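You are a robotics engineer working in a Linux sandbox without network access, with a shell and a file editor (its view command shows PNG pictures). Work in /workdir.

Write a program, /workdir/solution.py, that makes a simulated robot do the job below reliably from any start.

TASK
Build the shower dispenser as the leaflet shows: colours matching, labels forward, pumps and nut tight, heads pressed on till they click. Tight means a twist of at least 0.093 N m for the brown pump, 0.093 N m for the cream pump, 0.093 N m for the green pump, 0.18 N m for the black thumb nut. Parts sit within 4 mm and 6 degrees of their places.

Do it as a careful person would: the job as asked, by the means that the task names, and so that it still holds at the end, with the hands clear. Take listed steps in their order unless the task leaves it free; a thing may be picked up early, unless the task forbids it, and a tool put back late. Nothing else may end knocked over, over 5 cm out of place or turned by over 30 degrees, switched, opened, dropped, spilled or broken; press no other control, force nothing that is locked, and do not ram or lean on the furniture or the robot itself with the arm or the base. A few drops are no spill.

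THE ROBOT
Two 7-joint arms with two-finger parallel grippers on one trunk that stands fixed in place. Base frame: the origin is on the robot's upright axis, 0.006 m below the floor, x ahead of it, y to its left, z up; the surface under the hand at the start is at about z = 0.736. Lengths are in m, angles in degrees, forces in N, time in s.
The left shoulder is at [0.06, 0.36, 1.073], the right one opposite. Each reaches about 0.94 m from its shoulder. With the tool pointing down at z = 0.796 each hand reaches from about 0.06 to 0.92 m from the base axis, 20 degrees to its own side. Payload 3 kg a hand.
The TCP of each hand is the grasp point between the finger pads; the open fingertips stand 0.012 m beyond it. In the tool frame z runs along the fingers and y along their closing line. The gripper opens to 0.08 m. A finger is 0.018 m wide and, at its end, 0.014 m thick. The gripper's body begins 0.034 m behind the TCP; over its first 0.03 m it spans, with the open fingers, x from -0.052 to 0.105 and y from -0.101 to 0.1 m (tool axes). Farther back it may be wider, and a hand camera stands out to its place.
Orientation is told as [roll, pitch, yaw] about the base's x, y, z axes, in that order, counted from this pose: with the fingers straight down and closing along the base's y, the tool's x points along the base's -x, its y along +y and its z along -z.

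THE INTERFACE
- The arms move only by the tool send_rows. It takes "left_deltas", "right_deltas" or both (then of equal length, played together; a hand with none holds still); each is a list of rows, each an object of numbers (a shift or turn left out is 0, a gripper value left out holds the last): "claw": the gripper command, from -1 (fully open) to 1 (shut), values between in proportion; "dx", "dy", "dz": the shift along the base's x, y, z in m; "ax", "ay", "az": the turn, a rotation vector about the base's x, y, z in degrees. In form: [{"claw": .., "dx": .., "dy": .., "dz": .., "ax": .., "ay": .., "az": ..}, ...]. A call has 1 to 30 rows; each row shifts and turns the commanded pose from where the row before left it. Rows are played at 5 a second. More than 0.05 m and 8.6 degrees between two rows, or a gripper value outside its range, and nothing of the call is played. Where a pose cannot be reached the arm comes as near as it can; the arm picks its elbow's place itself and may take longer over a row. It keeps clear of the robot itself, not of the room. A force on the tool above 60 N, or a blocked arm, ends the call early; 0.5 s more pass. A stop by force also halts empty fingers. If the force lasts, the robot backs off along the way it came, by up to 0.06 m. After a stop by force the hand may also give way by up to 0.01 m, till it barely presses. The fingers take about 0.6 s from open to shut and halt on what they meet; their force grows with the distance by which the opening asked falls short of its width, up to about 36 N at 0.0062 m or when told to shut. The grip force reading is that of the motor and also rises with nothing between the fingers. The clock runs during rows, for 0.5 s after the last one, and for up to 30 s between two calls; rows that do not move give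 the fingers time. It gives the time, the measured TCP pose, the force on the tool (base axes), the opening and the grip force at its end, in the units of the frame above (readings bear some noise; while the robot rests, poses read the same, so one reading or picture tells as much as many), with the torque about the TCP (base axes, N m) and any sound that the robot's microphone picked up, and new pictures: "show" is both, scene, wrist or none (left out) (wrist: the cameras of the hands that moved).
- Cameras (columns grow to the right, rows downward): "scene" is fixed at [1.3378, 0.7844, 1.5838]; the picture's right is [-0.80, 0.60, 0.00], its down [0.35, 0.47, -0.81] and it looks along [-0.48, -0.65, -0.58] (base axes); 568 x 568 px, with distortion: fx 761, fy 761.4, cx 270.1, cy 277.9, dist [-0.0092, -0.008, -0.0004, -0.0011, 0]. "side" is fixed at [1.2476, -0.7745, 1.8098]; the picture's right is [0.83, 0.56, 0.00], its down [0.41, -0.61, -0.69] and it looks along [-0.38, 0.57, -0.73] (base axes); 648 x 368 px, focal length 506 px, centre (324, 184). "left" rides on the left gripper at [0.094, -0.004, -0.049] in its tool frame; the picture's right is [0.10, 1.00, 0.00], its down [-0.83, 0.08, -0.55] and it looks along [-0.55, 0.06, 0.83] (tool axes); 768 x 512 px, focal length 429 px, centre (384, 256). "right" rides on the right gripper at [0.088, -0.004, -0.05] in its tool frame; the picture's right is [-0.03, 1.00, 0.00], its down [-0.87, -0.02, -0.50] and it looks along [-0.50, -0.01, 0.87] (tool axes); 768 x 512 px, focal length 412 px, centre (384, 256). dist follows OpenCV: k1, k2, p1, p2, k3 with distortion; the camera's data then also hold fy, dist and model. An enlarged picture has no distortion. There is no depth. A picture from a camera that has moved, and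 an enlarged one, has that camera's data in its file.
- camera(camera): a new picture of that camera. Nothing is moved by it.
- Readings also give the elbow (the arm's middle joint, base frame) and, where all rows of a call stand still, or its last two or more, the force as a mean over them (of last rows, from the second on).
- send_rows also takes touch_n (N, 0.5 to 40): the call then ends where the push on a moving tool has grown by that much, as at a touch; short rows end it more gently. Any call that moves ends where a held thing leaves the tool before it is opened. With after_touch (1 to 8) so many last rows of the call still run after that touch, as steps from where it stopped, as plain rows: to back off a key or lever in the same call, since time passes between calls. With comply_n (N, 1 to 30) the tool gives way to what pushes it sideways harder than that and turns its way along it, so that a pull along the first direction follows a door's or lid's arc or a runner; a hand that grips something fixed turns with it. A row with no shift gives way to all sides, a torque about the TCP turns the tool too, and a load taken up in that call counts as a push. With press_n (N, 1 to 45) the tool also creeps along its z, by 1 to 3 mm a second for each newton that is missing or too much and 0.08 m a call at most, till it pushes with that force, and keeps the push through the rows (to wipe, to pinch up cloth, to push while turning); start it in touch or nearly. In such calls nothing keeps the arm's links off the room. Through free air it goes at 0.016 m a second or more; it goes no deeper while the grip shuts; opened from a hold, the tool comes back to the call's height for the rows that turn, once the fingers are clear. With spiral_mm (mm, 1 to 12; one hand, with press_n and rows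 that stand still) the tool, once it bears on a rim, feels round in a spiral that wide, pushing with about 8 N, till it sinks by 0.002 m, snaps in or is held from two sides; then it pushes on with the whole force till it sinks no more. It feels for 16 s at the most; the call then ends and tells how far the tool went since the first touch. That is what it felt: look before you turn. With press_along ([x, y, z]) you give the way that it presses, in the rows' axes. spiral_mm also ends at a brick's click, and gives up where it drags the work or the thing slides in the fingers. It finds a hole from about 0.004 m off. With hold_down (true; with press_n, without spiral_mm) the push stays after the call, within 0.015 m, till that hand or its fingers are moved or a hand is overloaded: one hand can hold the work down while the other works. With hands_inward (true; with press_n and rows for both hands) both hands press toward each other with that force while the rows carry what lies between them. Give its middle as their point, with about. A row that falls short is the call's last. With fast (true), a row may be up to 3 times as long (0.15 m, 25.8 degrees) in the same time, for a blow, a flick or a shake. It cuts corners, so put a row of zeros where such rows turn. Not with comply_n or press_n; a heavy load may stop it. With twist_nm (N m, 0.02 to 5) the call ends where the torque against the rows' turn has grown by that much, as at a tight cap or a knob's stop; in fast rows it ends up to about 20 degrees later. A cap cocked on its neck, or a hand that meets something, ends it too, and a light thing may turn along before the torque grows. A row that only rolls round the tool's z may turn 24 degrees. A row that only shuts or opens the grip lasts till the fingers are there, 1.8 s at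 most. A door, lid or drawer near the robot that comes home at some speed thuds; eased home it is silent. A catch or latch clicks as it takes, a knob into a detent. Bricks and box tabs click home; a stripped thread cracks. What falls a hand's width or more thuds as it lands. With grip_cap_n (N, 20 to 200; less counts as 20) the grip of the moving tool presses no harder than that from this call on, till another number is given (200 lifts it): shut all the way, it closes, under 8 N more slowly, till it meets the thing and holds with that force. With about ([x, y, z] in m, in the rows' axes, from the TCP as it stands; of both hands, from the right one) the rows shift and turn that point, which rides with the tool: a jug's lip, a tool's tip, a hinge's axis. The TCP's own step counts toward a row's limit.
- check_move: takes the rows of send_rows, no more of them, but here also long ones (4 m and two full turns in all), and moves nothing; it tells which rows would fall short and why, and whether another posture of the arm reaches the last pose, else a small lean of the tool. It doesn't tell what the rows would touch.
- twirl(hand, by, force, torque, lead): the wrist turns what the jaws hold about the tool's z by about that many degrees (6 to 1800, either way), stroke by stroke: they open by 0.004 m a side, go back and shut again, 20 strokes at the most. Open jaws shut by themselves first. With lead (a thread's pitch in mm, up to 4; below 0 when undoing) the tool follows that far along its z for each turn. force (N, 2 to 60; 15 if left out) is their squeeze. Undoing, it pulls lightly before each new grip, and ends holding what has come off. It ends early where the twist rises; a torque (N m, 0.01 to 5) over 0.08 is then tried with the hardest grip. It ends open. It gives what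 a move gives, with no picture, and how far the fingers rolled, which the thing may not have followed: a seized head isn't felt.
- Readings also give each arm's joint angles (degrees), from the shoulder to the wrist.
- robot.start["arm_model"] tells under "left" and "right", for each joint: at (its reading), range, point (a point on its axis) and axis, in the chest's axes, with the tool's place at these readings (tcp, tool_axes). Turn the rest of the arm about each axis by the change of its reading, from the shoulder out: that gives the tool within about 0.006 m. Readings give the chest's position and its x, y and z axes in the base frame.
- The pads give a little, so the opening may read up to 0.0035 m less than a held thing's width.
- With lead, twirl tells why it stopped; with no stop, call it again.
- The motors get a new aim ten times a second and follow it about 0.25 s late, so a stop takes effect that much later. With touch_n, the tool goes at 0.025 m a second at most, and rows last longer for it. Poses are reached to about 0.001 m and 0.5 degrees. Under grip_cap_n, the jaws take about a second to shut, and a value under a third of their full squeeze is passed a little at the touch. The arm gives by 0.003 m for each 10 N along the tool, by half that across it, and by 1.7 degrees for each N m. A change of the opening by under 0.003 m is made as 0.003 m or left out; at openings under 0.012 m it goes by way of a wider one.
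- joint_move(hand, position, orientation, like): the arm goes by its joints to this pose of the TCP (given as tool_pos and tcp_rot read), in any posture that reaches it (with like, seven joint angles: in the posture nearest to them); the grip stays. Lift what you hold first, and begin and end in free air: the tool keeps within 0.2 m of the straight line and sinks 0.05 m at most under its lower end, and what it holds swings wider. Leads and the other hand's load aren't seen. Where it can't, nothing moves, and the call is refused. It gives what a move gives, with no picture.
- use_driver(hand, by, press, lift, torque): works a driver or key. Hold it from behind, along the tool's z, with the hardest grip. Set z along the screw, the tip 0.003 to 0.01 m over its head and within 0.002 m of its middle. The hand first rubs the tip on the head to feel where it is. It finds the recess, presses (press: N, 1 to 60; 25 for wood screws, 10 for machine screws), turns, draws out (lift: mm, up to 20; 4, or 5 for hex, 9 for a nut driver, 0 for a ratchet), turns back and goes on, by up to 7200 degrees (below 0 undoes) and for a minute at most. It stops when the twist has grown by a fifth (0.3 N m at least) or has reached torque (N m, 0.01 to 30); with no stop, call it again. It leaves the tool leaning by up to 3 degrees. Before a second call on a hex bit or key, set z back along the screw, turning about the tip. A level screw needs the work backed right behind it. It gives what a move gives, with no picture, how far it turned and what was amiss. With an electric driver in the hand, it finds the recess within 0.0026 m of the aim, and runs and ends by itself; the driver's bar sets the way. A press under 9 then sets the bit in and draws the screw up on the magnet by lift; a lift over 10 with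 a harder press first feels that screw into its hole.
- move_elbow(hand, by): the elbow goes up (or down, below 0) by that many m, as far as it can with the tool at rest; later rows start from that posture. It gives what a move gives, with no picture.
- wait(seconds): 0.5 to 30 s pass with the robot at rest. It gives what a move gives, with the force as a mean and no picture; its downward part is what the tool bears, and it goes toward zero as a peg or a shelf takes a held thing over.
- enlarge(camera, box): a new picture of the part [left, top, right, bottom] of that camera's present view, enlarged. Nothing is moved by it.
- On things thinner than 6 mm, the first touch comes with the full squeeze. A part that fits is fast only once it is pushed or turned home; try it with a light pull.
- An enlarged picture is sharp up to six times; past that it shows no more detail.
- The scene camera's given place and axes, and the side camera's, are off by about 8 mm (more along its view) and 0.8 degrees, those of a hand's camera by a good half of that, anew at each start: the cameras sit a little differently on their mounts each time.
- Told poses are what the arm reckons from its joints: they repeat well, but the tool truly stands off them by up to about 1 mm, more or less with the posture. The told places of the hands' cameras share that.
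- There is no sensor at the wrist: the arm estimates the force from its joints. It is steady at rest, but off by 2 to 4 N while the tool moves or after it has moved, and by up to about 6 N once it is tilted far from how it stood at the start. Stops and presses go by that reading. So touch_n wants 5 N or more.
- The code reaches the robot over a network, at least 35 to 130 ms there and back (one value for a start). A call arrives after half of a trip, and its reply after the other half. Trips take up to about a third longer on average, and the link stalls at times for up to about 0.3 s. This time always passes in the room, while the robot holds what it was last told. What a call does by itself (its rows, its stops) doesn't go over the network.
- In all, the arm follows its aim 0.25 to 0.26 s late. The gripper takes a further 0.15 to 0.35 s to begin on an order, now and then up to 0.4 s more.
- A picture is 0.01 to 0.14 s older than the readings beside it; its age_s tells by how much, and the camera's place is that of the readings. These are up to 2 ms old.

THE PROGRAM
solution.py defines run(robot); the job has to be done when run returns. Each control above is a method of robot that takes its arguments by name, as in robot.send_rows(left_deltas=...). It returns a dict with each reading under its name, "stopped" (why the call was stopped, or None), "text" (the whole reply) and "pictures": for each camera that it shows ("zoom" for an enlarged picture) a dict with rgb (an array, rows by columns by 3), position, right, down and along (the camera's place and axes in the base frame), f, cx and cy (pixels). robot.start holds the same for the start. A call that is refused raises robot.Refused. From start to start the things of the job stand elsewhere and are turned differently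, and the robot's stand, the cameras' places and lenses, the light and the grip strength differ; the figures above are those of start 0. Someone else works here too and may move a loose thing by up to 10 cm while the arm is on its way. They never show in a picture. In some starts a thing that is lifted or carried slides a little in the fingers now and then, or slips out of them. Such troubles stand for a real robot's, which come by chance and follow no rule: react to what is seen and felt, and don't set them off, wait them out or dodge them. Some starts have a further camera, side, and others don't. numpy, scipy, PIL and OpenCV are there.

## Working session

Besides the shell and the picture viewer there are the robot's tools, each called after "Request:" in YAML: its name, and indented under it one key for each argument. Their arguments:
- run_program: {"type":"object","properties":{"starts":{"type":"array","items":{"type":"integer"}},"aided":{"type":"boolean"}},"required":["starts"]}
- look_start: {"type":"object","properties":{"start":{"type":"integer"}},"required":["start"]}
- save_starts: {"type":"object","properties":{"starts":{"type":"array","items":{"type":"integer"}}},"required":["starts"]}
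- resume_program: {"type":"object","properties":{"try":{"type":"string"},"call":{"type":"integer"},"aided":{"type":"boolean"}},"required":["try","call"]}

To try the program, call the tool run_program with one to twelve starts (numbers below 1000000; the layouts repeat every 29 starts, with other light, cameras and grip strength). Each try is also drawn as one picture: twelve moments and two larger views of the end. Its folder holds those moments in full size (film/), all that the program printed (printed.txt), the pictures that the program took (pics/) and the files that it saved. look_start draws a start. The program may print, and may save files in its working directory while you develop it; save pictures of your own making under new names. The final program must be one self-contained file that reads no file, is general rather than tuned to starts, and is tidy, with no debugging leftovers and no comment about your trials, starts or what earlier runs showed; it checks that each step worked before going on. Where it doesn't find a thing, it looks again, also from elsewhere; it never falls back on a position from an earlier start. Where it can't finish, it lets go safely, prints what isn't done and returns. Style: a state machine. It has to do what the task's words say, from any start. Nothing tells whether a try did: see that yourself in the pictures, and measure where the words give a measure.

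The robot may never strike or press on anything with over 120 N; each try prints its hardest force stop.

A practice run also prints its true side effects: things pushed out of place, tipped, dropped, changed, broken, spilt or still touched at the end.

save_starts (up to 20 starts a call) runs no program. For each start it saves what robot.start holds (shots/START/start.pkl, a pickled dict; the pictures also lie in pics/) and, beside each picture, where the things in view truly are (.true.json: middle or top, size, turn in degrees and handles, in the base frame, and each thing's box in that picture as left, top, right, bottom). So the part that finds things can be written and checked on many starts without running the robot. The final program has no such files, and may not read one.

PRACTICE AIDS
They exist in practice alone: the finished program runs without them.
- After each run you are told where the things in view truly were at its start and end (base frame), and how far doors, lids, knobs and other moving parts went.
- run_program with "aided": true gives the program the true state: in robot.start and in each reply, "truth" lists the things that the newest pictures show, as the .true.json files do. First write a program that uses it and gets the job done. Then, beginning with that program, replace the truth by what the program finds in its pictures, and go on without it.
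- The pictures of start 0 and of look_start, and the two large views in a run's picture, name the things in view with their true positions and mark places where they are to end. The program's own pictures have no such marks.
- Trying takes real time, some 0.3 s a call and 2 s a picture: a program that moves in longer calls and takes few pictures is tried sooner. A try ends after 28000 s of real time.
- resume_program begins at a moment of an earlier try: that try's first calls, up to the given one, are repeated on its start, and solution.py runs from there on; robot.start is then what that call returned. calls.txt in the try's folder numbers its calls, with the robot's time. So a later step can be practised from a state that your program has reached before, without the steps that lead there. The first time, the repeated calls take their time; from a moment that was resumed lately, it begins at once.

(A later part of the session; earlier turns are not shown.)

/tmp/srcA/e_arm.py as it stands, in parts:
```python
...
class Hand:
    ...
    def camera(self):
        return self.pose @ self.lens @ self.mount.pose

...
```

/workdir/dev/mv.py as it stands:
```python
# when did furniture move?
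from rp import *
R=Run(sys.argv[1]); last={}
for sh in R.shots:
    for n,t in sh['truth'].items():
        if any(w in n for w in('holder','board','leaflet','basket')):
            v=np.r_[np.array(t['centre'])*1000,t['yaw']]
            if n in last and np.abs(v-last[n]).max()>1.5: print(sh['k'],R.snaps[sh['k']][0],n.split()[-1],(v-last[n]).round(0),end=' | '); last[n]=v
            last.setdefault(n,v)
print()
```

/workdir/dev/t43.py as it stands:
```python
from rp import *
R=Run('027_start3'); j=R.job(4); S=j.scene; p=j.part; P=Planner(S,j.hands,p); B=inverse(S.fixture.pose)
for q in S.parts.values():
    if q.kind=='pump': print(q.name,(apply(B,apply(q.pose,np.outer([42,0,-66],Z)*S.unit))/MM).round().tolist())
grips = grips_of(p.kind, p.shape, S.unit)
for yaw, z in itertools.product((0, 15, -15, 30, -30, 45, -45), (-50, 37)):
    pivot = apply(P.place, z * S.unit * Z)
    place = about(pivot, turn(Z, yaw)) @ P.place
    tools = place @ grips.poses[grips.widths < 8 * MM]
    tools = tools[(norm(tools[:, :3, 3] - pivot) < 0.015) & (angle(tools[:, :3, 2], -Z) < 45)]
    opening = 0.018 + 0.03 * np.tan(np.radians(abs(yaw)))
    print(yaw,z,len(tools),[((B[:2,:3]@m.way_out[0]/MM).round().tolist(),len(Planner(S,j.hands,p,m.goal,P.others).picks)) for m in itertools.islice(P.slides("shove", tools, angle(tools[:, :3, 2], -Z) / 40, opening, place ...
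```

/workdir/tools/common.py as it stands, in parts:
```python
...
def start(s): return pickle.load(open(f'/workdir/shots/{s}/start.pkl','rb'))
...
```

Request:
run_program:
  starts: [1,3,4,7]
  aided: true

```text
start 1: the program ran to its end; ended at 5498 s after 2215 calls; force stops 0; side effects: none; picture: runs/028_start1/film.png
truly, at the start (base frame, m): brown dispenser bottle middle [0.654, -0.174, 0.791], turned -39.0 degrees; cream dispenser bottle middle [0.738, -0.399, 0.782], turned 109.0 degrees; green dispenser bottle middle [0.65, -0.252, 0.791], turned 155.0 degrees; lock plate middle [0.898, -0.101, 0.75], turned 177.0 degrees; brown pump middle [0.565, 0.224, 0.76], turned -135.0 degrees; cream pump middle [0.544, 0.138, 0.752], turned -47.0 degrees; green pump middle [0.637, 0.229, 0.76], turned 62.0 degrees; black thumb nut middle [0.842, 0.208, 0.744], turned -146.0 degrees; brown pump head middle [0.515, 0.273, 0.746], turned -75.0 degrees; cream pump head middle [0.732, 0.11, 0.754], turned 75.0 degrees; green pump head middle [0.758, 0.013, 0.754], turned 144.0 degrees; shower dispenser leaflet middle [0.413, -0.036, 0.869], turned 94.0 degrees; dispenser holder middle [0.672, -0.016, 0.805], turned 94.0 degrees; dispenser work board middle [0.702, -0.014, 0.775], turned 94.0 degrees
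truly, at the end (base frame, m): brown dispenser bottle middle [0.69, -0.078, 0.798], turned 93.0 degrees; cream dispenser bottle middle [0.687, -0.017, 0.798], turned 90.0 degrees; green dispenser bottle middle [0.684, 0.044, 0.798], turned 92.0 degrees; lock plate middle [0.78, -0.273, 0.753], turned 119.0 degrees; brown pump middle [0.69, -0.078, 0.821], turned -141.0 degrees; cream pump middle [0.687, -0.017, 0.821], turned 71.0 degrees; green pump middle [0.684, 0.044, 0.821], turned 54.0 degrees; black thumb nut middle [0.842, 0.208, 0.744], turned -146.0 degrees; brown pump head middle [0.515, 0.273, 0.746], turned -75.0 degrees; cream pump head middle [0.735, 0.11, 0.754], turned 75.0 degrees; green pump head middle [0.788, 0.288, 0.754], turned 150.0 degrees
Trouble: the cream bottle slipped out of the fingers
Trouble: the cream pump does not go into its place
Trouble: the cream pump does not go into its place
Trouble: the cream pump does not go into its place
Trouble: the cream pump does not go into its place
Not done: steel plate, brown pump, cream pump, green pump, black nut, brown head, cream head, green head
END t=5498 real 10312

start 3: the program ran to its end; ended at 5771 s after 2108 calls; force stops 0; side effects: shower set holder was left turned round; picture: runs/028_start3/film.png
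truly, at the start (base frame, m): brown dispenser bottle middle [0.834, 0.268, 0.781], turned 104.0 degrees; cream dispenser bottle middle [0.815, 0.073, 0.781], turned -78.0 degrees; green dispenser bottle middle [0.826, 0.169, 0.781], turned 68.0 degrees; lock plate middle [0.556, 0.025, 0.74], turned -178.0 degrees; brown pump middle [0.77, -0.309, 0.748], turned 17.0 degrees; cream pump middle [0.675, -0.227, 0.748], turned -54.0 degrees; green pump middle [0.77, -0.372, 0.748], turned -19.0 degrees; black thumb nut middle [0.562, -0.275, 0.74], turned 37.0 degrees; brown pump head middle [0.549, -0.164, 0.742], turned -157.0 degrees; cream pump head middle [0.573, -0.099, 0.742], turned -148.0 degrees; green pump head middle [0.825, -0.058, 0.742], turned 180.0 degrees
truly, at the end (base frame, m): brown dispenser bottle middle [0.692, -0.156, 0.789], turned 118.0 degrees; cream dispenser bottle middle [0.66, -0.099, 0.789], turned 118.0 degrees; green dispenser bottle middle [0.629, -0.04, 0.789], turned 116.0 degrees; lock plate middle [0.548, 0.036, 0.74], turned -160.0 degrees; brown pump middle [0.692, -0.156, 0.813], turned 109.0 degrees; cream pump middle [0.66, -0.099, 0.813], turned -48.0 degrees; green pump middle [0.629, -0.04, 0.813], turned 22.0 degrees; black thumb nut middle [0.562, -0.274, 0.74], turned 37.0 degrees; brown pump head middle [0.549, -0.163, 0.742], turned -157.0 degrees; cream pump head middle [0.557, -0.101, 0.742], turned -139.0 degrees; green pump head middle [0.828, -0.055, 0.742], turned 175.0 degrees
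Not done: steel plate, brown pump, cream pump, green pump, black nut, brown head, cream head, green head
END t=5771 real 10279

start 4: the program ran to its end; ended at 5675 s after 2198 calls; force stops 0; side effects: shower set holder was left turned round; picture: runs/028_start4/film.png
truly, at the start (base frame, m): brown dispenser bottle middle [0.658, -0.274, 0.752], turned -56.0 degrees; cream dispenser bottle middle [0.824, -0.356, 0.78], turned 41.0 degrees; green dispenser bottle middle [0.768, -0.124, 0.785], turned 94.0 degrees; lock plate middle [0.895, -0.214, 0.745], turned -79.0 degrees; brown pump middle [0.78, 0.222, 0.751], turned 39.0 degrees; cream pump middle [0.576, 0.199, 0.742], turned -156.0 degrees; green pump middle [0.846, 0.179, 0.751], turned -140.0 degrees; black thumb nut middle [0.816, 0.346, 0.745], turned -164.0 degrees; brown pump head middle [0.567, 0.282, 0.739], turned -77.0 degrees; cream pump head middle [0.841, 0.074, 0.747], turned -3.0 degrees; green pump head middle [0.63, -0.098, 0.74], turned -34.0 degrees; shower dispenser leaflet middle [0.499, -0.019, 0.863], turned 101.0 degrees; dispenser holder middle [0.753, 0.03, 0.799], turned 101.0 degrees; dispenser work board middle [0.784, 0.036, 0.769], turned 101.0 degrees
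truly, at the end (base frame, m): brown dispenser bottle middle [0.655, 0.042, 0.792], turned -4.0 degrees; cream dispenser bottle middle [0.719, 0.039, 0.792], turned -5.0 degrees; green dispenser bottle middle [0.784, 0.038, 0.792], turned -2.0 degrees; lock plate middle [0.852, -0.176, 0.745], turned -79.0 degrees; brown pump middle [0.655, 0.042, 0.816], turned -67.0 degrees; cream pump middle [0.719, 0.039, 0.816], turned -127.0 degrees; green pump middle [0.784, 0.038, 0.816], turned -97.0 degrees; black thumb nut middle [0.817, 0.345, 0.745], turned -164.0 degrees; brown pump head middle [0.562, 0.281, 0.738], turned -76.0 degrees; cream pump head middle [0.74, 0.354, 0.747], turned -58.0 degrees; green pump head middle [0.63, -0.098, 0.74], turned -34.0 degrees
Not done: steel plate, brown pump, cream pump, green pump, black nut, brown head, cream head, green head
END t=5675 real 10231

start 7: the program ran to its end; ended at 5812 s after 2139 calls; force stops 0; side effects: none; picture: runs/028_start7/film.png
truly, at the start (base frame, m): brown dispenser bottle middle [0.608, -0.099, 0.775], turned -77.0 degrees; cream dispenser bottle middle [0.718, -0.485, 0.767], turned 111.0 degrees; green dispenser bottle middle [0.719, -0.326, 0.775], turned 97.0 degrees; lock plate middle [0.881, -0.173, 0.737], turned 72.0 degrees; brown pump middle [0.534, 0.186, 0.734], turned -131.0 degrees; cream pump middle [0.7, -0.223, 0.743], turned -93.0 degrees; green pump middle [0.64, 0.208, 0.743], turned -72.0 degrees; black thumb nut middle [0.826, 0.135, 0.737], turned -83.0 degrees; brown pump head middle [0.724, 0.214, 0.739], turned 178.0 degrees; cream pump head middle [0.823, 0.023, 0.739], turned -63.0 degrees; green pump head middle [0.673, 0.086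, 0.739], turned -166.0 degrees; shower dispenser leaflet middle [0.471, -0.159, 0.849], turned 101.0 degrees; dispenser holder middle [0.71, -0.079, 0.789], turned 101.0 degrees; dispenser work board middle [0.739, -0.074, 0.76], turned 101.0 degrees
truly, at the end (base frame, m): brown dispenser bottle middle [0.734, -0.139, 0.782], turned 97.0 degrees; cream dispenser bottle middle [0.724, -0.078, 0.782], turned 99.0 degrees; green dispenser bottle middle [0.714, -0.017, 0.782], turned 97.0 degrees; lock plate middle [0.844, -0.206, 0.737], turned 77.0 degrees; brown pump middle [0.734, -0.139, 0.805], turned -104.0 degrees; cream pump middle [0.724, -0.078, 0.805], turned -47.0 degrees; green pump middle [0.714, -0.017, 0.805], turned 66.0 degrees; black thumb nut middle [0.828, 0.135, 0.737], turned -83.0 degrees; brown pump head middle [0.725, 0.214, 0.739], turned 177.0 degrees; cream pump head middle [0.796, -0.379, 0.739], turned -91.0 degrees; green pump head middle [0.73, 0.102, 0.739], turned -120.0 degrees
Trouble: the cream head is not where it was
Not done: steel plate, brown pump, cream pump, green pump, black nut, brown head, cream head, green head
END t=5812 real 9807
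```

```bash
cd /workdir; grep -h "twirl" runs/028_start*/log.txt | grep -o "STOP[^|]*" | sort | uniq -c; grep -m6 "twirl" runs/028_start7/log.txt | cut -c1-300; grep -c twist_nm runs/028_start*/log.txt; cd dev; for s in 1 3 4 7; do echo == $s; python mv.py 028_start$s | cut -c1-700; done
```

```text
    767 STOP the twist at the wrist rose to the torque asked for 
   #259 r twirl  {by: 1106.3100608820673, force: 20, torque: 0.08, lead: 3.0} z 0.8378 F [-0.9, -1.0, 0.4] Tz -0.07 w 45.8 g 0.0 STOP the twist at the wrist rose to the torque asked for | fingers rolled: 668.0 strokes: 6
   #266 r twirl  {by: 438.3100608820673, force: 20, torque: 0.08, lead: 3.0} z 0.8377 F [1.0, 0.7, -1.4] Tz 0.04 w 44.7 g 0.0 STOP the twist at the wrist rose to the torque asked for | fingers rolled: 2.0 strokes: 2
   #273 r twirl  {by: 348.3100608820673, force: 20, torque: 0.08, lead: 3.0} z 0.8377 F [0.1, 0.8, 1.2] Tz -0.04 w 45.0 g 0.0 STOP the twist at the wrist rose to the torque asked for | fingers rolled: 2.0 strokes: 2
   #280 r twirl  {by: 258.3100608820673, force: 20, torque: 0.08, lead: 3.0} z 0.8375 F [-2.0, -0.5, -0.8] Tz -0.12 w 45.0 g 0.1 STOP the twist at the wrist rose to the torque asked for | fingers rolled: 2.0 strokes: 2
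   #287 r twirl  {by: 168.31006088206732, force: 20, torque: 0.08, lead: 3.0} z 0.8373 F [-1.0, -0.1, 1.0] Tz -0.1 w 45.0 g 0.1 STOP the twist at the wrist rose to the torque asked for | fingers rolled: 2.0 strokes: 2
   #294 r twirl  {by: 78.31006088206732, force: 20, torque: 0.08, lead: 3.0} z 0.8373 F [-1.0, -1.3, 0.3] Tz -0.16 w 45.0 g 0.0 STOP the twist at the wrist rose to the torque asked for | fingers rolled: 2.0 strokes: 2
runs/028_start1/log.txt:179
runs/028_start3/log.txt:192
runs/028_start4/log.txt:204
runs/028_start7/log.txt:192
== 1
20 inspect leaflet [-9.  2.  0.  3.] | 175 inspect holder [ 1. -2.  0.  0.] | 217 inspect holder [ 2.  1.  0. -1.] | 217 inspect board [2. 0. 0. 0.] | 
== 3
91 inspect holder [-2. -1.  0. -5.] | 94 inspect holder [ 0.  0.  0. -3.] | 97 inspect holder [ 0.  0.  0. -3.] | 100 inspect holder [ 1.  1.  0. -3.] | 109 inspect holder [-1.  1.  0. -3.] | 112 inspect holder [-1.  0.  0. -3.] | 115 inspect holder [ 0.  0.  0. -2.] | 121 inspect holder [-1.  1.  0. -2.] | 124 inspect holder [-1.  0.  0. -2.] | 127 inspect holder [-2.  0.  0. -7.] | 130 inspect holder [ 0.  0.  0. -3.] | 156 inspect holder [-4.  2.  0. -4.] | 162 inspect holder [-3.  3.  0. -4.] | 165 inspect holder [-5.  4.  0. -7.] | 168 inspect holder [-1.  2.  0. -2.] | 171 inspect holder [-2.  2.  0. -3.] | 174 inspect holder [-1.  2.  0. -2.] | 180 inspect holder [-1.  2.  0. -2.] | 1
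== 4
101 inspect holder [0. 3. 0. 0.] | 113 inspect holder [-8.  4.  0. -8.] | 116 inspect holder [-16.   5.   0. -16.] | 119 inspect holder [-1.  6.  0.  0.] | 122 inspect holder [-8.  2.  0. -8.] | 125 inspect holder [-10.   9.   0. -10.] | 131 inspect holder [-4.  3.  0. -5.] | 134 inspect holder [-6.  6.  0. -7.] | 162 inspect holder [ 0. -2.  0. -1.] | 168 inspect holder [ 1. -1.  0. -3.] | 171 inspect holder [  9.  -7.   0. -11.] | 174 inspect holder [  8.  -9.   0. -11.] | 223 inspect holder [ 0.  1.  0. -6.] | 226 inspect holder [ 1.  0.  0. -2.] | 238 inspect holder [ 0.  0.  0. -3.] | 241 inspect holder [ 0.  1.  0. -2.] | 247 inspect holder [-1.  0.  0. -3.] | 250 inspect holder [ 2.  
== 7
179 inspect holder [2. 0. 0. 0.] | 278 inspect holder [ 1. -1.  0. -2.] | 
```

```bash
cd /workdir; grep -A14 -m1 "twirl" runs/028_start7/log.txt | cut -c1-250; grep -h twist_nm runs/028_start*/log.txt | grep -o "STOP[^|]*" | sort | uniq -c | sort -k1nr | cut -c1-150| head -30
```

```text
   #259 r twirl  {by: 1106.3100608820673, force: 20, torque: 0.08, lead: 3.0} z 0.8378 F [-0.9, -1.0, 0.4] Tz -0.07 w 45.8 g 0.0 STOP the twist at the wrist rose to the torque asked for | fingers rolled: 668.0 strokes: 6
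   #260 r send_   z 0.8379 F [-0.9, -0.3, -1.1] Tz -0.24 w 45.8 g 0.0  | 
   #261 r send_  {w: 0.0} z 0.8378 F [-0.9, -0.3, -1.2] Tz -0.24 w 28.6 g 63.1  | 
   #262 r send_ [0.0, 0.0, -8.0] {touch_n: 9} z 0.8378 F [-0.9, 0.1, -0.3] Tz -0.12 w 28.6 g 62.5 STOP row 5: touch | 
   #263 r send_  {twist_nm: 0.17} z 0.8377 F [0.0, 0.6, 0.2] Tz -0.1 w 28.6 g 62.6 STOP row 5: the torque grew by the amount asked | 
   #264 r send_ [-0.2, 0.1, 0.1]  z 0.8377 F [-0.2, 0.5, 0.2] Tz -0.11 w 28.6 g 62.6  | 
   #265 r send_  {w: 41.6} z 0.8377 F [-0.2, 0.7, 0.3] Tz -0.11 w 41.6 g 0.1  | 
   #266 r twirl  {by: 438.3100608820673, force: 20, torque: 0.08, lead: 3.0} z 0.8377 F [1.0, 0.7, -1.4] Tz 0.04 w 44.7 g 0.0 STOP the twist at the wrist rose to the torque asked for | fingers rolled: 2.0 strokes: 2
   #267 r send_   z 0.8378 F [-1.2, 0.7, -0.5] Tz -0.04 w 44.7 g 0.0  | 
   #268 r send_  {w: 0.0} z 0.8378 F [-1.2, 0.6, -0.6] Tz -0.04 w 28.6 g 62.8  | 
   #269 r send_ [0.0, 0.0, -8.0] {touch_n: 9} z 0.8374 F [-0.7, 0.0, -0.1] Tz -0.14 w 28.6 g 63.2 STOP row 5: touch | 
   #270 r send_  {twist_nm: 0.17} z 0.8376 F [-0.4, -1.6, -0.6] Tz -0.16 w 28.6 g 63.2 STOP row 4: the torque grew by the amount asked | 
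   #271 r send_ [0.0, 0.3, 0.1]  z 0.8376 F [-0.4, -1.3, -0.4] Tz -0.17 w 28.6 g 63.5  | 
   #272 r send_  {w: 41.6} z 0.8376 F [-0.3, -1.2, -0.7] Tz -0.17 w 41.6 g 0.1  | 
   #273 r twirl  {by: 348.3100608820673, force: 20, torque: 0.08, lead: 3.0} z 0.8377 F [0.1, 0.8, 1.2] Tz -0.04 w 45.0 g 0.0 STOP the twist at the wrist rose to the torque asked for | fingers rolled: 2.0 strokes: 2
    394 STOP row 4: the torque grew by the amount asked 
    367 STOP row 3: the torque grew by the amount asked 
      5 STOP row 5: the torque grew by the amount asked 
      1 STOP row 2: the torque grew by the amount asked 
```

```bash
cd /workdir; grep -h -o "heard[^|]*" runs/028_start*/log.txt | cut -c1-80 | sort | uniq -c; grep -m1 twirl runs/028_start4/calls.txt; grep -m1 twirl runs/028_start4/log.txt | cut -c1-100; cat > solution.py <<'E'
import numpy as np
def run(robot):
    h='left' if robot.start['left_tool_pos'][2]<0.9 else 'right'
    def go(n,tag,**k):
        row={a:k.pop(a)/(1 if a=='claw' else n) for a in list(k) if a in('dz','az','claw')}
        r=robot.send_rows(**{h+'_deltas':[row or {'dz':0.}]*n},**k)
        if tag: print(' ',tag,'z',r[h+'_tool_pos'][2],'yaw',r[h+'_tcp_rot'][2],'F',r[h+'_ft_force'],'Tz',r[h+'_ft_torque'][2],(r['stopped'] or '')[10:55])
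    def holder():
        t=[t for t in robot.camera(camera='scene')['truth'] if 'holder' in t['name'] or 'bottle' in t['name']]; print('holder',[(x['name'][:5],x['yaw']) for x in t],t[-1]['centre'])
    holder()
    for torque in (0.17,0.3):
        go(2,'',claw=1.); go(2,'down',dz=-0.005); go(30,'twist',az=-60,twist_nm=torque); go(2,'',claw=-0.1); holder()
    go(2,'grip',claw=1.); go(30,'press twist',az=-60,twist_nm=0.3,press_n=12); go(2,'open',claw=-0.1); holder()
    go(2,'grip',claw=1.); go(15,'bare twist',az=-30,twist_nm=0.3); go(2,'open',claw=-0.1); holder()
    for torque in (0.4,0.55):
        go(2,'',claw=1.); go(2,'down',dz=-0.005); go(15,'twist %.2f'%torque,az=-30,twist_nm=torque); go(2,'',claw=-0.1); holder()
E
python tools/lg.py 028_start1 1 175 | grep -v "SCREW\|JUDGE" | awk '!/INSPE.*misfit/ || !s[$3]++' | cut -c1-150
```

```text
239 526.7 s twirl
   #240 l twirl  {by: 1163.9486303817189, force: 20, torque: 0.08, lead: 3.0} z 0.8488 F [0.6, -1.1,
2 INSPE spl tilt 3.4/3 err [ 0.2 -0.3 -0. ] yaw 0.3
4 PLAN spl spot right lean 35 w 2.0 cost 5.4 [ 57. -22. 18.]
5 APPRO spl tilt 3.4/3 err [ 0.2 -0.3 -0. ] yaw 0.3 cpu 0
7 GAUGE spl tilt 3.7/3 err [ 0.3 -1. -0.3] yaw 0.4 hold [-0.4 0. 0.9 -0.2 -0.2 -0.2]
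9 AIM spl tilt 2.6/2 err [-0.5 -1.2 -0.8] yaw -0.3 hold [-2.3 -0.6 2.4 -0.1 -2.8 0.1]
12 INSPE spl tilt 0.0/0 err [-0.4 -0.8 -0.4] yaw -0.2
15 INSPE cpu tilt 90.1/90 err [ 0.7 -0.1 -1.1] yaw -90.1
17 PLAN cpu drag left [-80. 139. 0.]
18 APPRO cpu tilt 90.1/90 err [ 0.9 -0.3 -1.1] yaw -90.3 cpu 0
20 INSPE cpu LOST[0.542, 0.135, 0.75]
22 SEARC cpu tilt 87.4/87 err [ 0.1 -1.2 1.8] yaw -9.9 cpu 2
23 INSPE cpu tilt 86.9/87 err [-0.2 -0.5 0.2] yaw -9.2
26 INSPE ghe tilt 0.0/0 err [0.5 0.2 0.2] yaw -0.8
28 PLAN ghe spot left lean 0 w 24.0 cost 1.2 [ 0. 0. 16.]
29 APPRO ghe tilt 0.0/0 err [0.9 0.1 0.2] yaw 0.3 cpu 0
31 GAUGE ghe tilt 0.2/0 err [ 0.2 -0.2 0.4] yaw 0.1 hold [ 0.1 -0.5 0.5 -0.1 0. -0. ]
33 AIM ghe tilt 2.8/0 err [ 0.4 -0.3 -0.2] yaw -0.1 hold [ 1.4 -0.5 1. -0.1 3. 0. ]
36 INSPE ghe tilt 0.0/0 err [0.5 0.3 0.2] yaw -0.8
39 INSPE gbo tilt 0.0/0 err [-0.6 0.4 -0.4] yaw 0.7
41 PLAN gbo seat right lean 0 w 21.5 cost 0.7 [ 0. 0. 96.]
42 APPRO gbo tilt 0.0/0 err [-0.3 -0.7 -0.4] yaw 0.4 cpu 0
44 GAUGE gbo tilt 0.3/0 err [ 0.1 -0.7 0.2] yaw 0.2 hold [-0.6 -0.5 -0.1 0.4 -0.1 0.3]
46 AIM gbo tilt 0.1/0 err [-0.3 -0.4 0.2] yaw 0.3 misfit 2.2 54.9 0.2 mate [-0. 0.] hold [ 0.1 -0.8 1.1 0.6 0.1 0.4]
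47 INSER gbo misfit 0.2 0.0 0.2 False pecks 1
49 INSPE gbo tilt 0.4/0 err [ 0.6 -0.3 -0.4] yaw 0.5 misfit 0.4 0.1 0.4
52 INSPE bbo tilt 0.0/0 err [-0.4 -0.9 -0.4] yaw 0.6
54 PLAN bbo seat right lean 0 w 21.5 cost 0.7 [ 0. 0. 96.]
55 APPRO bbo tilt 0.0/0 err [-0.5 -1. -0.4] yaw 0.4 cpu 0
57 GAUGE bbo tilt 0.1/0 err [ 0.1 -0.2 -0.2] yaw 0.3 hold [-0.2 0.1 0.7 -0. -0. 0.3]
59 AIM bbo tilt 0.0/0 err [ 0.5 -0.4 0.4] yaw 0.6 misfit 0.5 55.1 0.2 mate [0. 0.] hold [0. 0.1 0.7 0.1 0.1 0.1]
60 INSER bbo misfit 0.1 0.8 0.1 False pecks 1
62 INSPE bbo tilt 0.2/0 err [ 0.1 -0.2 0.1] yaw 0.5 misfit 0.4 0.5 0.2
65 INSPE cbo tilt 0.0/0 err [-0.2 -1.3 -0.2] yaw 0.4
67 PLAN cbo seat right lean 0 w 21.5 cost 0.6 [ 0. 0. 96.]
68 APPRO cbo tilt 0.0/0 err [-0.4 -0.5 -0.2] yaw 0.6 cpu 0
70 GAUGE cbo tilt 0.4/0 err [ 0.8 0.2 -0.4] yaw 0.3 hold [ 0.1 0.7 -0. -0.3 0. 0.6]
71 #175 r joint   z 0.9622 F [-2.0, 5.4, 4.4] w 0.0 g 36.8 STOP stopped: the held thing left the tool |
71 Trouble: the cream bottle slipped out of the fingers
74 SEARC cbo tilt 5.9/6 err [-0.5 -0.8 0.1] yaw 0.8 False
75 INSPE cbo tilt 5.9/6 err [ 0.2 -0.8 -0.1] yaw -0.2
78 PLAN cbo seat right lean 0 w 21.5 cost 0.6 [ 0. 0. 96.]
79 APPRO cbo tilt 5.9/6 err [-0.3 -0.4 -0.1] yaw 0.1 cpu 0
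81 GAUGE cbo tilt 6.1/6 err [-0.3 -0.5 -0.1] yaw 0.2 hold [-0.7 0.2 -0.4 0.1 -0.4 0.2]
83 AIM cbo tilt 0.1/0 err [-0.4 -0.5 0.3] yaw 0.4 misfit 0.2 55.0 0.1 mate [0. 0.] hold [-0.6 0.1 -0.4 0.1 -0.3 -0.2]
84 INSER cbo misfit 0.5 0.9 0.1 False pecks 1
86 INSPE cbo tilt 0.2/0 err [ 0. -0.1 -0.1] yaw 0.4 misfit 0.3 0.4 0.2
89 INSPE bpu tilt 86.5/86 err [ 0.2 0.6 -0. ] yaw -169.3
91 PLAN bpu spot left lean 100 w 11.2 cost 4.7 [ 0. 3. -13.]
92 APPRO bpu tilt 86.5/86 err [ 0.2 0.6 -0. ] yaw -168.8 cpu 0
94 GAUGE bpu tilt 85.6/86 err [ 0.3 0.7 -0.4] yaw -170.4 hold [-0.2 -0.4 -0.3 -0.3 0.9 0.7]
96 AIM bpu tilt 89.8/91 err [ 1.1 0.3 -0.1] yaw 178.3 hold [-0.3 -0.8 -0.5 -0.6 1.3 0.2]
99 INSPE bpu tilt 89.9/90 err [ 0.8 0.5 -0.2] yaw 179.6
102 PLAN bpu seat right lean 40 w 29.5 cost 2.3 [ 0. 3. 12.]
103 APPRO bpu tilt 89.9/90 err [ 0.4 0.3 -0.2] yaw 179.5 cpu 0
105 GAUGE bpu tilt 89.3/90 err [ 0.5 -0.5 0.1] yaw 179.5 hold [-0.1 0.1 -0.3 0. -0.5 -0.3]
107 AIM bpu tilt 0.6/0 err [-0.2 -0.1 -0.5] yaw -99.2 misfit 1.7 92.1 0.6 mate [0.4 0.4] hold [-0.1 0.3 -0.5 0.1 -0.7 -0.6]
108 INSER bpu misfit 1.4 5.9 0.2 False pecks 1
111 INSPE bpu tilt 0.3/0 err [ 0.8 -1. -0.1] yaw 139.0 misfit 0.5 -0.0 0.3
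150 INSPE gpu tilt 86.9/86 err [ 0.3 -0.2 0.2] yaw -9.3
152 PLAN gpu rack left lean 90 w 16.8 cost 5.8 [ 7. 19. 8.]
153 APPRO gpu tilt 86.9/86 err [0.4 0. 0.2] yaw -10.4 cpu 0
155 GAUGE gpu tilt 89.5/90 err [ 0.7 -0. 0.6] yaw -1.8 hold [-0.6 -0.2 -1.6 -2.5 -0. -0.5]
157 AIM gpu tilt 0.2/0 err [-0.1 0.5 0.8] yaw -71.6 hold [-0.2 0.2 -1.2 -2.6 -0.1 -0.6]
158 INSER gpu misfit 246.3 1.5 0.2 False pecks 1
160 INSPE gpu tilt 0.3/0 err [-0.1 0.4 0.2] yaw -83.2
163 PLAN gpu seat left lean 0 w 29.5 cost 0.7 [ 0. 0. 18.]
164 APPRO gpu tilt 0.3/0 err [-0.1 0.3 0.2] yaw -83.1 cpu 0
166 GAUGE gpu tilt 0.5/0 err [0.2 1.1 0.7] yaw -82.5 hold [-0. -0.3 0.1 0.2 0.3 -0.6]
168 AIM gpu tilt 0.2/1 err [0.1 1.3 1. ] yaw -86.2 misfit 0.6 91.6 0.2 mate [0.3 0.3] hold [ 0.2 -0.4 1. -0. 0.4 -1. ]
169 INSER gpu misfit 1.7 7.1 0.2 False pecks 3
172 INSPE gpu tilt 0.3/0 err [0.2 0.2 0.2] yaw -46.8 misfit 0.1 0.3 0.3
```

Request:
resume_program:
  try: "028_start4"
  call: 239
  aided: true

```text
start 4: the program ran to its end; ended at 556 s after 29 calls; force stops 0; side effects: the hand isn't clear of shower set pump2; picture: runs/029_start4/film.png
truly, at the start (base frame, m): brown dispenser bottle middle [0.658, -0.274, 0.752], turned -56.0 degrees; cream dispenser bottle middle [0.824, -0.356, 0.78], turned 41.0 degrees; green dispenser bottle middle [0.768, -0.124, 0.785], turned 94.0 degrees; lock plate middle [0.895, -0.214, 0.745], turned -79.0 degrees; brown pump middle [0.78, 0.222, 0.751], turned 39.0 degrees; cream pump middle [0.576, 0.199, 0.742], turned -156.0 degrees; green pump middle [0.846, 0.179, 0.751], turned -140.0 degrees; black thumb nut middle [0.816, 0.346, 0.745], turned -164.0 degrees; brown pump head middle [0.567, 0.282, 0.739], turned -77.0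 degrees; cream pump head middle [0.841, 0.074, 0.747], turned -3.0 degrees; green pump head middle [0.63, -0.098, 0.74], turned -34.0 degrees; shower dispenser leaflet middle [0.499, -0.019, 0.863], turned 101.0 degrees; dispenser holder middle [0.753, 0.03, 0.799], turned 101.0 degrees; dispenser work board middle [0.784, 0.036, 0.769], turned 101.0 degrees
truly, at the end (base frame, m): brown dispenser bottle middle [0.776, -0.029, 0.792], turned 100.0 degrees; cream dispenser bottle middle [0.765, 0.033, 0.792], turned 100.0 degrees; green dispenser bottle middle [0.754, 0.098, 0.792], turned 100.0 degrees; lock plate middle [0.852, -0.176, 0.745], turned -79.0 degrees; brown pump middle [0.78, 0.222, 0.751], turned 39.0 degrees; cream pump middle [0.576, 0.199, 0.742], turned -156.0 degrees; green pump middle [0.754, 0.098, 0.816], turned 6.0 degrees; black thumb nut middle [0.816, 0.346, 0.745], turned -164.0 degrees; brown pump head middle [0.567, 0.282, 0.738], turned -77.0 degrees; cream pump head middle [0.739, 0.353, 0.747], turned -58.0 degrees; green pump head middle [0.63, -0.098, 0.74], turned -34.0 degrees; dispenser holder middle [0.754, 0.032, 0.799], turned 100.0 degrees; dispenser work board middle [0.784, 0.036, 0.769], turned 101.0 degrees; shower dispenser leaflet middle [0.499, -0.019, 0.863], turned 101.0 degrees
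holder [('brown', 100.0), ('cream', 100.0), ('green', 100.0), ('dispe', 100.0)] [0.754, 0.03, 0.799]
  down z 0.848 yaw -65.8 F [-0.8, 0.3, 8.1] Tz -0.23 
  twist z 0.8481 yaw -71.3 F [-0.4, -0.7, 1.4] Tz -0.12  row 4 (left hand): the torque grew by the am
holder [('brown', 100.0), ('cream', 100.0), ('green', 100.0), ('dispe', 100.0)] [0.754, 0.03, 0.799]
  down z 0.8481 yaw -71.3 F [-3.7, 0.5, 9.6] Tz -0.14 
  twist z 0.848 yaw -74.1 F [-1.0, -0.5, 1.5] Tz 0.03  row 3 (left hand): the torque grew by the am
holder [('brown', 100.0), ('cream', 100.0), ('green', 100.0), ('dispe', 100.0)] [0.754, 0.03, 0.799]
  grip z 0.848 yaw -74.1 F [-0.5, -0.8, 0.6] Tz 0.01 
  press twist z 0.8478 yaw -77.0 F [-0.3, -1.8, 2.0] Tz -0.07  row 4 (left hand): the torque grew by the am
  open z 0.8473 yaw -77.0 F [0.2, -1.9, 0.8] Tz -0.06 
holder [('brown', 99.0), ('cream', 99.0), ('green', 100.0), ('dispe', 100.0)] [0.755, 0.031, 0.799]
  grip z 0.8474 yaw -77.0 F [0.3, -1.9, 0.9] Tz -0.07 
  bare twist z 0.8474 yaw -79.4 F [-0.6, -1.7, 1.9] Tz 0.05  row 3 (left hand): the torque grew by the am
  open z 0.8472 yaw -79.4 F [0.0, -0.5, 1.5] Tz -0.01 
holder [('brown', 100.0), ('cream', 100.0), ('green', 100.0), ('dispe', 100.0)] [0.754, 0.032, 0.799]
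  down z 0.8473 yaw -79.4 F [-2.9, 0.8, 9.8] Tz -0.01 
  twist 0.40 z 0.8472 yaw -82.4 F [0.4, -0.9, 2.7] Tz -0.1  row 3 (left hand): the torque grew by the am
holder [('brown', 100.0), ('cream', 100.0), ('green', 100.0), ('dispe', 100.0)] [0.754, 0.032, 0.799]
  down z 0.8465 yaw -82.3 F [-0.3, -0.1, 9.7] Tz -0.13 
  twist 0.55 z 0.8467 yaw -85.6 F [0.0, -0.8, 1.7] Tz 0.01  row 3 (left hand): the torque grew by the am
holder [('brown', 100.0), ('cream', 100.0), ('green', 100.0), ('dispe', 100.0)] [0.754, 0.032, 0.799]
```

```bash
cd /workdir; python tools/lg.py 028_start1 17 20 -v | cut -c1-170; python tools/lg.py 028_start1 200 250 | grep -v "SCREW\|JUDGE" | awk '!/INSPE.*misfit/ || !s[$3]++' | cut -c1-150
```

```text
17 PLAN cpu drag left [-80. 139. 0.]
18 #60 l  {w: 0.0} z 1.1932 F [0.4, 0.7, -1.5] w 0.0 g 36.1  |
18 #65 l  {w: 0.0} z 0.8247 F [0.7, -0.1, -0.2] w 0.0 g 36.3  |
18 APPRO cpu tilt 90.1/90 err [ 0.9 -0.3 -1.1] yaw -90.3 cpu 0
19 #67 l [0.2, -0.1, -52.0] {touch_n: 5} z 0.7844 F [0.0, 2.1, -0.2] w 0.0 g 36.0 STOP row 16: touch |
19 #68 l [-40.0, 69.3, 0.0] {press_n: 6, press_along: [0, 0, -1]} z 0.7551 F [4.6, -0.4, 3.7] w 0.0 g 36.5  |
19 #69 l [-40.0, 69.3, 0.0] {press_n: 6, press_along: [0, 0, -1]} z 0.7527 F [3.3, -5.8, 5.6] w 0.0 g 36.2  |
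19 #70 l [0.0, 0.0, 40.0] {touch_n: 15} z 0.7907 F [1.9, 0.2, -0.6] w 0.0 g 36.9  |
20 INSPE cpu LOST[0.542, 0.135, 0.75]
202 INSPE gpu tilt 0.4/0 err [-0. 0.8 -0.1] yaw -50.7 misfit 0.5 -0.1 0.4
211 INSPE cpu tilt 85.9/87 err [-0.2 -0.3 -0.1] yaw -9.3
214 PLAN cpu shove left [-10. 59. 0.]
215 APPRO cpu tilt 85.9/87 err [ 0.2 -0.8 -0.1] yaw -10.0 cpu 0
217 INSPE cpu tilt 87.9/88 err [ 0.4 -1.1 0. ] yaw -5.9
219 INSPE cpu tilt 88.2/88 err [ 0.5 -0.9 0.3] yaw -5.8
222 PLAN cpu rack left lean 80 w 6.3 cost 5.2 [-1. 3. 43.]
223 APPRO cpu tilt 88.2/88 err [-0.6 -0.3 0.3] yaw -5.5 cpu 0
225 GAUGE cpu tilt 88.0/80 err [1.3 2.6 7.5] yaw -13.5 hold [-0.1 0. 0. 0. 0. 0. ]
227 AIM cpu tilt 0.3/11 err [3.4 9.8 0.5] yaw -63.2 hold [-0.1 0. 0. 0. 0. 0. ]
228 INSER cpu misfit 306.8 50.4 0.2 False pecks 7
228 Trouble: the cream pump does not go into its place
230 GAUGE cpu tilt 0.2/10 err [3.1 9.2 0.7] yaw -63.2 hold [-0.1 0. 0. 0. 0. 0. ]
231 PLAN cpu rack left lean 80 w 7.4 cost 0.9 [-1. 3. 43.]
233 AIM cpu tilt 0.2/10 err [6.4 8.3 0.4] yaw -63.1 hold [-0. -0. 0. 0. 0. 0.]
234 INSER cpu misfit 189.7 50.6 0.1 False pecks 13
234 Trouble: the cream pump does not go into its place
236 GAUGE cpu tilt 0.2/10 err [ 6. 7.8 -0.1] yaw -63.0 hold [-0. -0. 0. 0. 0. 0.]
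237 PLAN cpu rack left lean 80 w 7.4 cost 1.0 [-1. 3. 43.]
239 AIM cpu tilt 0.2/10 err [6.6 7. 0.5] yaw -63.0 hold [-0. -0. 0. 0. 0. 0.]
240 INSER cpu misfit 248.5 50.0 0.1 False pecks 19
240 Trouble: the cream pump does not go into its place
242 GAUGE cpu tilt 0.1/9 err [ 6.1 6.4 -0.3] yaw -63.0 hold [-0. -0. 0. 0. 0. 0.]
243 PLAN cpu rack left lean 80 w 7.4 cost 1.1 [-1. 3. 43.]
245 AIM cpu tilt 0.1/9 err [-2.2 8.2 0.1] yaw -62.8 hold [-0. -0. 0. 0. 0. 0.]
246 INSER cpu misfit 309.4 49.0 0.1 False pecks 19
246 Trouble: the cream pump does not go into its place
248 GAUGE cpu tilt 0.1/7 err [-1.8 7. 0.1] yaw -63.9 hold [-0. -0. 0. 0. 0. 0.]
249 PLAN cpu rack left lean 80 w 7.4 cost 1.5 [-1. 3. 43.]
```

```bash
cd /workdir; python tools/lg.py 028_start1 249 275 | grep -v "SCREW\|JUDGE" | awk '!/INSPE.*misfit/ || !s[$3]++' | cut -c1-150; for s in 3 4 7; do python tools/lg.py 028_start$s -q | grep -v "SCREW" | cut -c1-110; done; cd dev; export OPENBLAS_NUM_THREADS=1; sed -i "s/R=Run('027_start3'); j=R.job(4)/R=Run(sys.argv[1]); j=R.job(int(sys.argv[2]))/" t43.py; python t43.py 028_start1 17 | cut -c1-400
```

```text
249 PLAN cpu rack left lean 80 w 7.4 cost 1.5 [-1. 3. 43.]
251 AIM cpu tilt 0.2/7 err [-0.9 7.5 -0.6] yaw -63.9 hold [-0. -0. 0. 0. 0. 0.]
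252 INSER cpu misfit 251.8 -14.0 0.1 False pecks 19
254 INSPE cpu tilt 0.5/0 err [-0.3 0.4 0.1] yaw -61.1
257 PLAN cpu seat left lean 0 w 29.5 cost 0.8 [ 0. 0. 18.]
258 APPRO cpu tilt 0.5/0 err [-0.4 0.4 0.1] yaw -61.3 cpu 0
260 GAUGE cpu tilt 0.4/0 err [-0.3 0.6 0.7] yaw -60.6 hold [ 0.5 -0.5 -0.5 0.2 0.1 -0.8]
262 AIM cpu tilt 0.5/0 err [-0.4 0.3 -0.1] yaw -60.3 misfit 1.6 92.5 0.5 mate [ 0.1 -0.6] hold [ 1. -0.4 0.4 0.2 0.5 -1.1]
263 INSER cpu misfit 0.7 5.4 0.1 False pecks 1
266 INSPE cpu tilt 0.9/0 err [0.7 0.1 0.5] yaw -68.9 misfit 0.8 0.6 0.9
4 PLAN bpu shove right [-17. -10. 0.] cpu 28
12 PLAN ghe drag right [-17. -98. 0.]
20 PLAN ghe drag right [-17. -98. 0.]
28 PLAN ghe drag right [-17. -98. 0.]
36 PLAN ghe drag right [-17. -98. 0.]
43 PLAN bbo seat left lean 0 w 22.9 cost 0.8 [ 0. 0. 95.]
49 INSER bbo misfit 0.2 0.7 0.1 False pecks 1
56 PLAN gbo seat left lean 0 w 22.9 cost 1.8 [ 0. 0. 95.]
62 INSER gbo misfit 0.4 -0.1 0.3 False pecks 1
69 PLAN cbo seat left lean 10 w 22.9 cost 0.9 [-0. -1. 95.]
75 INSER cbo misfit 0.3 0.4 0.2 False pecks 1
82 PLAN cpu seat right lean 100 w 31.5 cost 3.9 [0. 5. 8.]
88 INSER cpu misfit 1.0 5.8 0.2 False pecks 1
136 PLAN bpu rack right lean 60 w 6.7 cost 2.3 [ 0. 2. 38.]
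142 INSER bpu misfit 358.5 -18.9 0.2 False pecks 1
147 PLAN bpu seat right lean 0 w 31.5 cost 0.8 [ 0. 0. 18.]
153 INSER bpu misfit 0.7 6.4 0.2 False pecks 1
191 PLAN gpu rack right lean 40 w 6.7 cost 3.6 [-0. 2. 39.]
197 INSER gpu misfit 222.6 -16.8 0.3 False pecks 1
202 PLAN gpu seat right lean 0 w 31.5 cost 0.7 [ 0. 0. 18.]
208 INSER gpu misfit 0.4 6.3 0.1 False pecks 1
251 Not done: steel plate, brown pump, cream pump, green pump, black nut, brown head, cream head, green head
251 END t=5771 real 10279
4 PLAN spl drag right [-46. 39. 0.]
12 PLAN che spot left lean 20 w 25.0 cost 2.5 [-1. 2. 20.]
25 PLAN gbo seat right lean 10 w 22.4 cost 1.2 [ 0. 1. 95.]
31 INSER gbo misfit 0.4 0.5 0.1 False pecks 1
38 PLAN cbo seat right lean 10 w 22.4 cost 1.0 [ 0. 1. 95.]
44 INSER cbo misfit 0.5 1.0 0.2 False pecks 1
51 PLAN bbo spot right lean 100 w 46.7 cost 1.9 [-4. 0. 41.]
62 PLAN bbo spot right lean 80 w 46.7 cost 4.5 [-4. 0. 61.]
73 PLAN bbo seat right lean 0 w 22.4 cost 0.7 [ 0. 0. 96.]
79 INSER bbo misfit 0.4 0.8 0.2 False pecks 1
86 PLAN gpu seat left lean 70 w 30.8 cost 4.1 [ 0. 5. 10.]
92 INSER gpu misfit 0.9 6.0 0.1 False pecks 1
139 PLAN bpu rack left lean 90 w 30.8 cost 3.3 [1. 5. 8.]
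145 INSER bpu misfit 301.1 -16.4 0.2 False pecks 1
150 PLAN bpu seat left lean 0 w 30.8 cost 0.7 [ 0. 0. 18.]
156 INSER bpu misfit 0.6 6.3 0.0 False pecks 1
200 PLAN cpu rack left lean 70 w 6.5 cost 5.5 [ 1. 3. 43.]
206 INSER cpu misfit 286.6 -18.0 0.1 False pecks 4
211 PLAN cpu seat left lean 0 w 30.8 cost 0.7 [ 0. 0. 18.]
217 INSER cpu misfit 1.0 6.8 0.0 False pecks 1
260 Not done: steel plate, brown pump, cream pump, green pump, black nut, brown head, cream head, green head
260 END t=5675 real 10231
4 PLAN spl drag right [-77. -64. 0.]
12 PLAN spl drag right [-64. -77. 0.]
22 PLAN che spot right lean 20 w 6.3 cost 4.6 [ -0. -27. 19.]
23 Trouble: the cream head is not where it was
30 PLAN che spot right lean 10 w 24.0 cost 2.4 [-0. -1. 19.]
43 PLAN ghe spot left lean 10 w 24.0 cost 3.4 [-1. 1. 16.]
56 PLAN bbo seat right lean 0 w 21.5 cost 0.8 [ 0. 0. 96.]
62 INSER bbo misfit 0.6 0.3 0.2 False pecks 1
69 PLAN gbo seat right lean 0 w 21.5 cost 0.6 [ 0. 0. 96.]
75 INSER gbo misfit 0.4 0.9 0.3 False pecks 1
82 PLAN cbo seat right lean 0 w 21.5 cost 0.6 [ 0. 0. 96.]
88 INSER cbo misfit 0.6 0.5 0.3 False pecks 1
95 PLAN bpu seat right lean 80 w 29.5 cost 3.9 [1. 5. 9.]
101 INSER bpu misfit 0.8 5.7 0.2 False pecks 7
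148 PLAN cpu spot right lean 110 w 29.5 cost 1.9 [0. 5. 7.]
159 PLAN cpu rack right lean 60 w 29.5 cost 1.9 [ 0. 4. 11.]
165 INSER cpu misfit 245.8 -15.3 0.2 False pecks 1
170 PLAN cpu seat right lean 0 w 29.5 cost 0.8 [ 0. 0. 18.]
176 INSER cpu misfit 0.5 5.4 0.3 False pecks 1
217 PLAN gpu spot left lean 110 w 11.2 cost 6.9 [ 0. 3. -13.]
228 PLAN gpu rack left lean 100 w 29.5 cost 3.0 [0. 5. 8.]
234 INSER gpu misfit 246.7 -14.6 0.3 False pecks 3
239 PLAN gpu seat left lean 0 w 29.5 cost 0.9 [ 0. 0. 18.]
245 INSER gpu misfit 0.4 4.8 0.1 False pecks 1
285 Not done: steel plate, brown pump, cream pump, green pump, black nut, brown head, cream head, green head
285 END t=5812 real 9807
brown pump [[246.0, 36.0, 16.0], [248.0, 78.0, 16.0], [250.0, 144.0, 15.0]]
cream pump [[206.0, 149.0, 6.0], [173.0, 123.0, 6.0], [122.0, 82.0, 6.0]]
green pump [[195.0, 7.0, 15.0], [236.0, 15.0, 15.0], [301.0, 27.0, 14.0]]
0 -50 392 []
0 37 239 []
15 -50 392 []
15 37 239 []
-15 -50 392 []
-15 37 239 []
30 -50 392 []
30 37 239 []
-30 -50 392 []
-30 37 239 []
45 -50 392 []
45 37 239 []
-45 -50 392 []
-45 37 239 []
```

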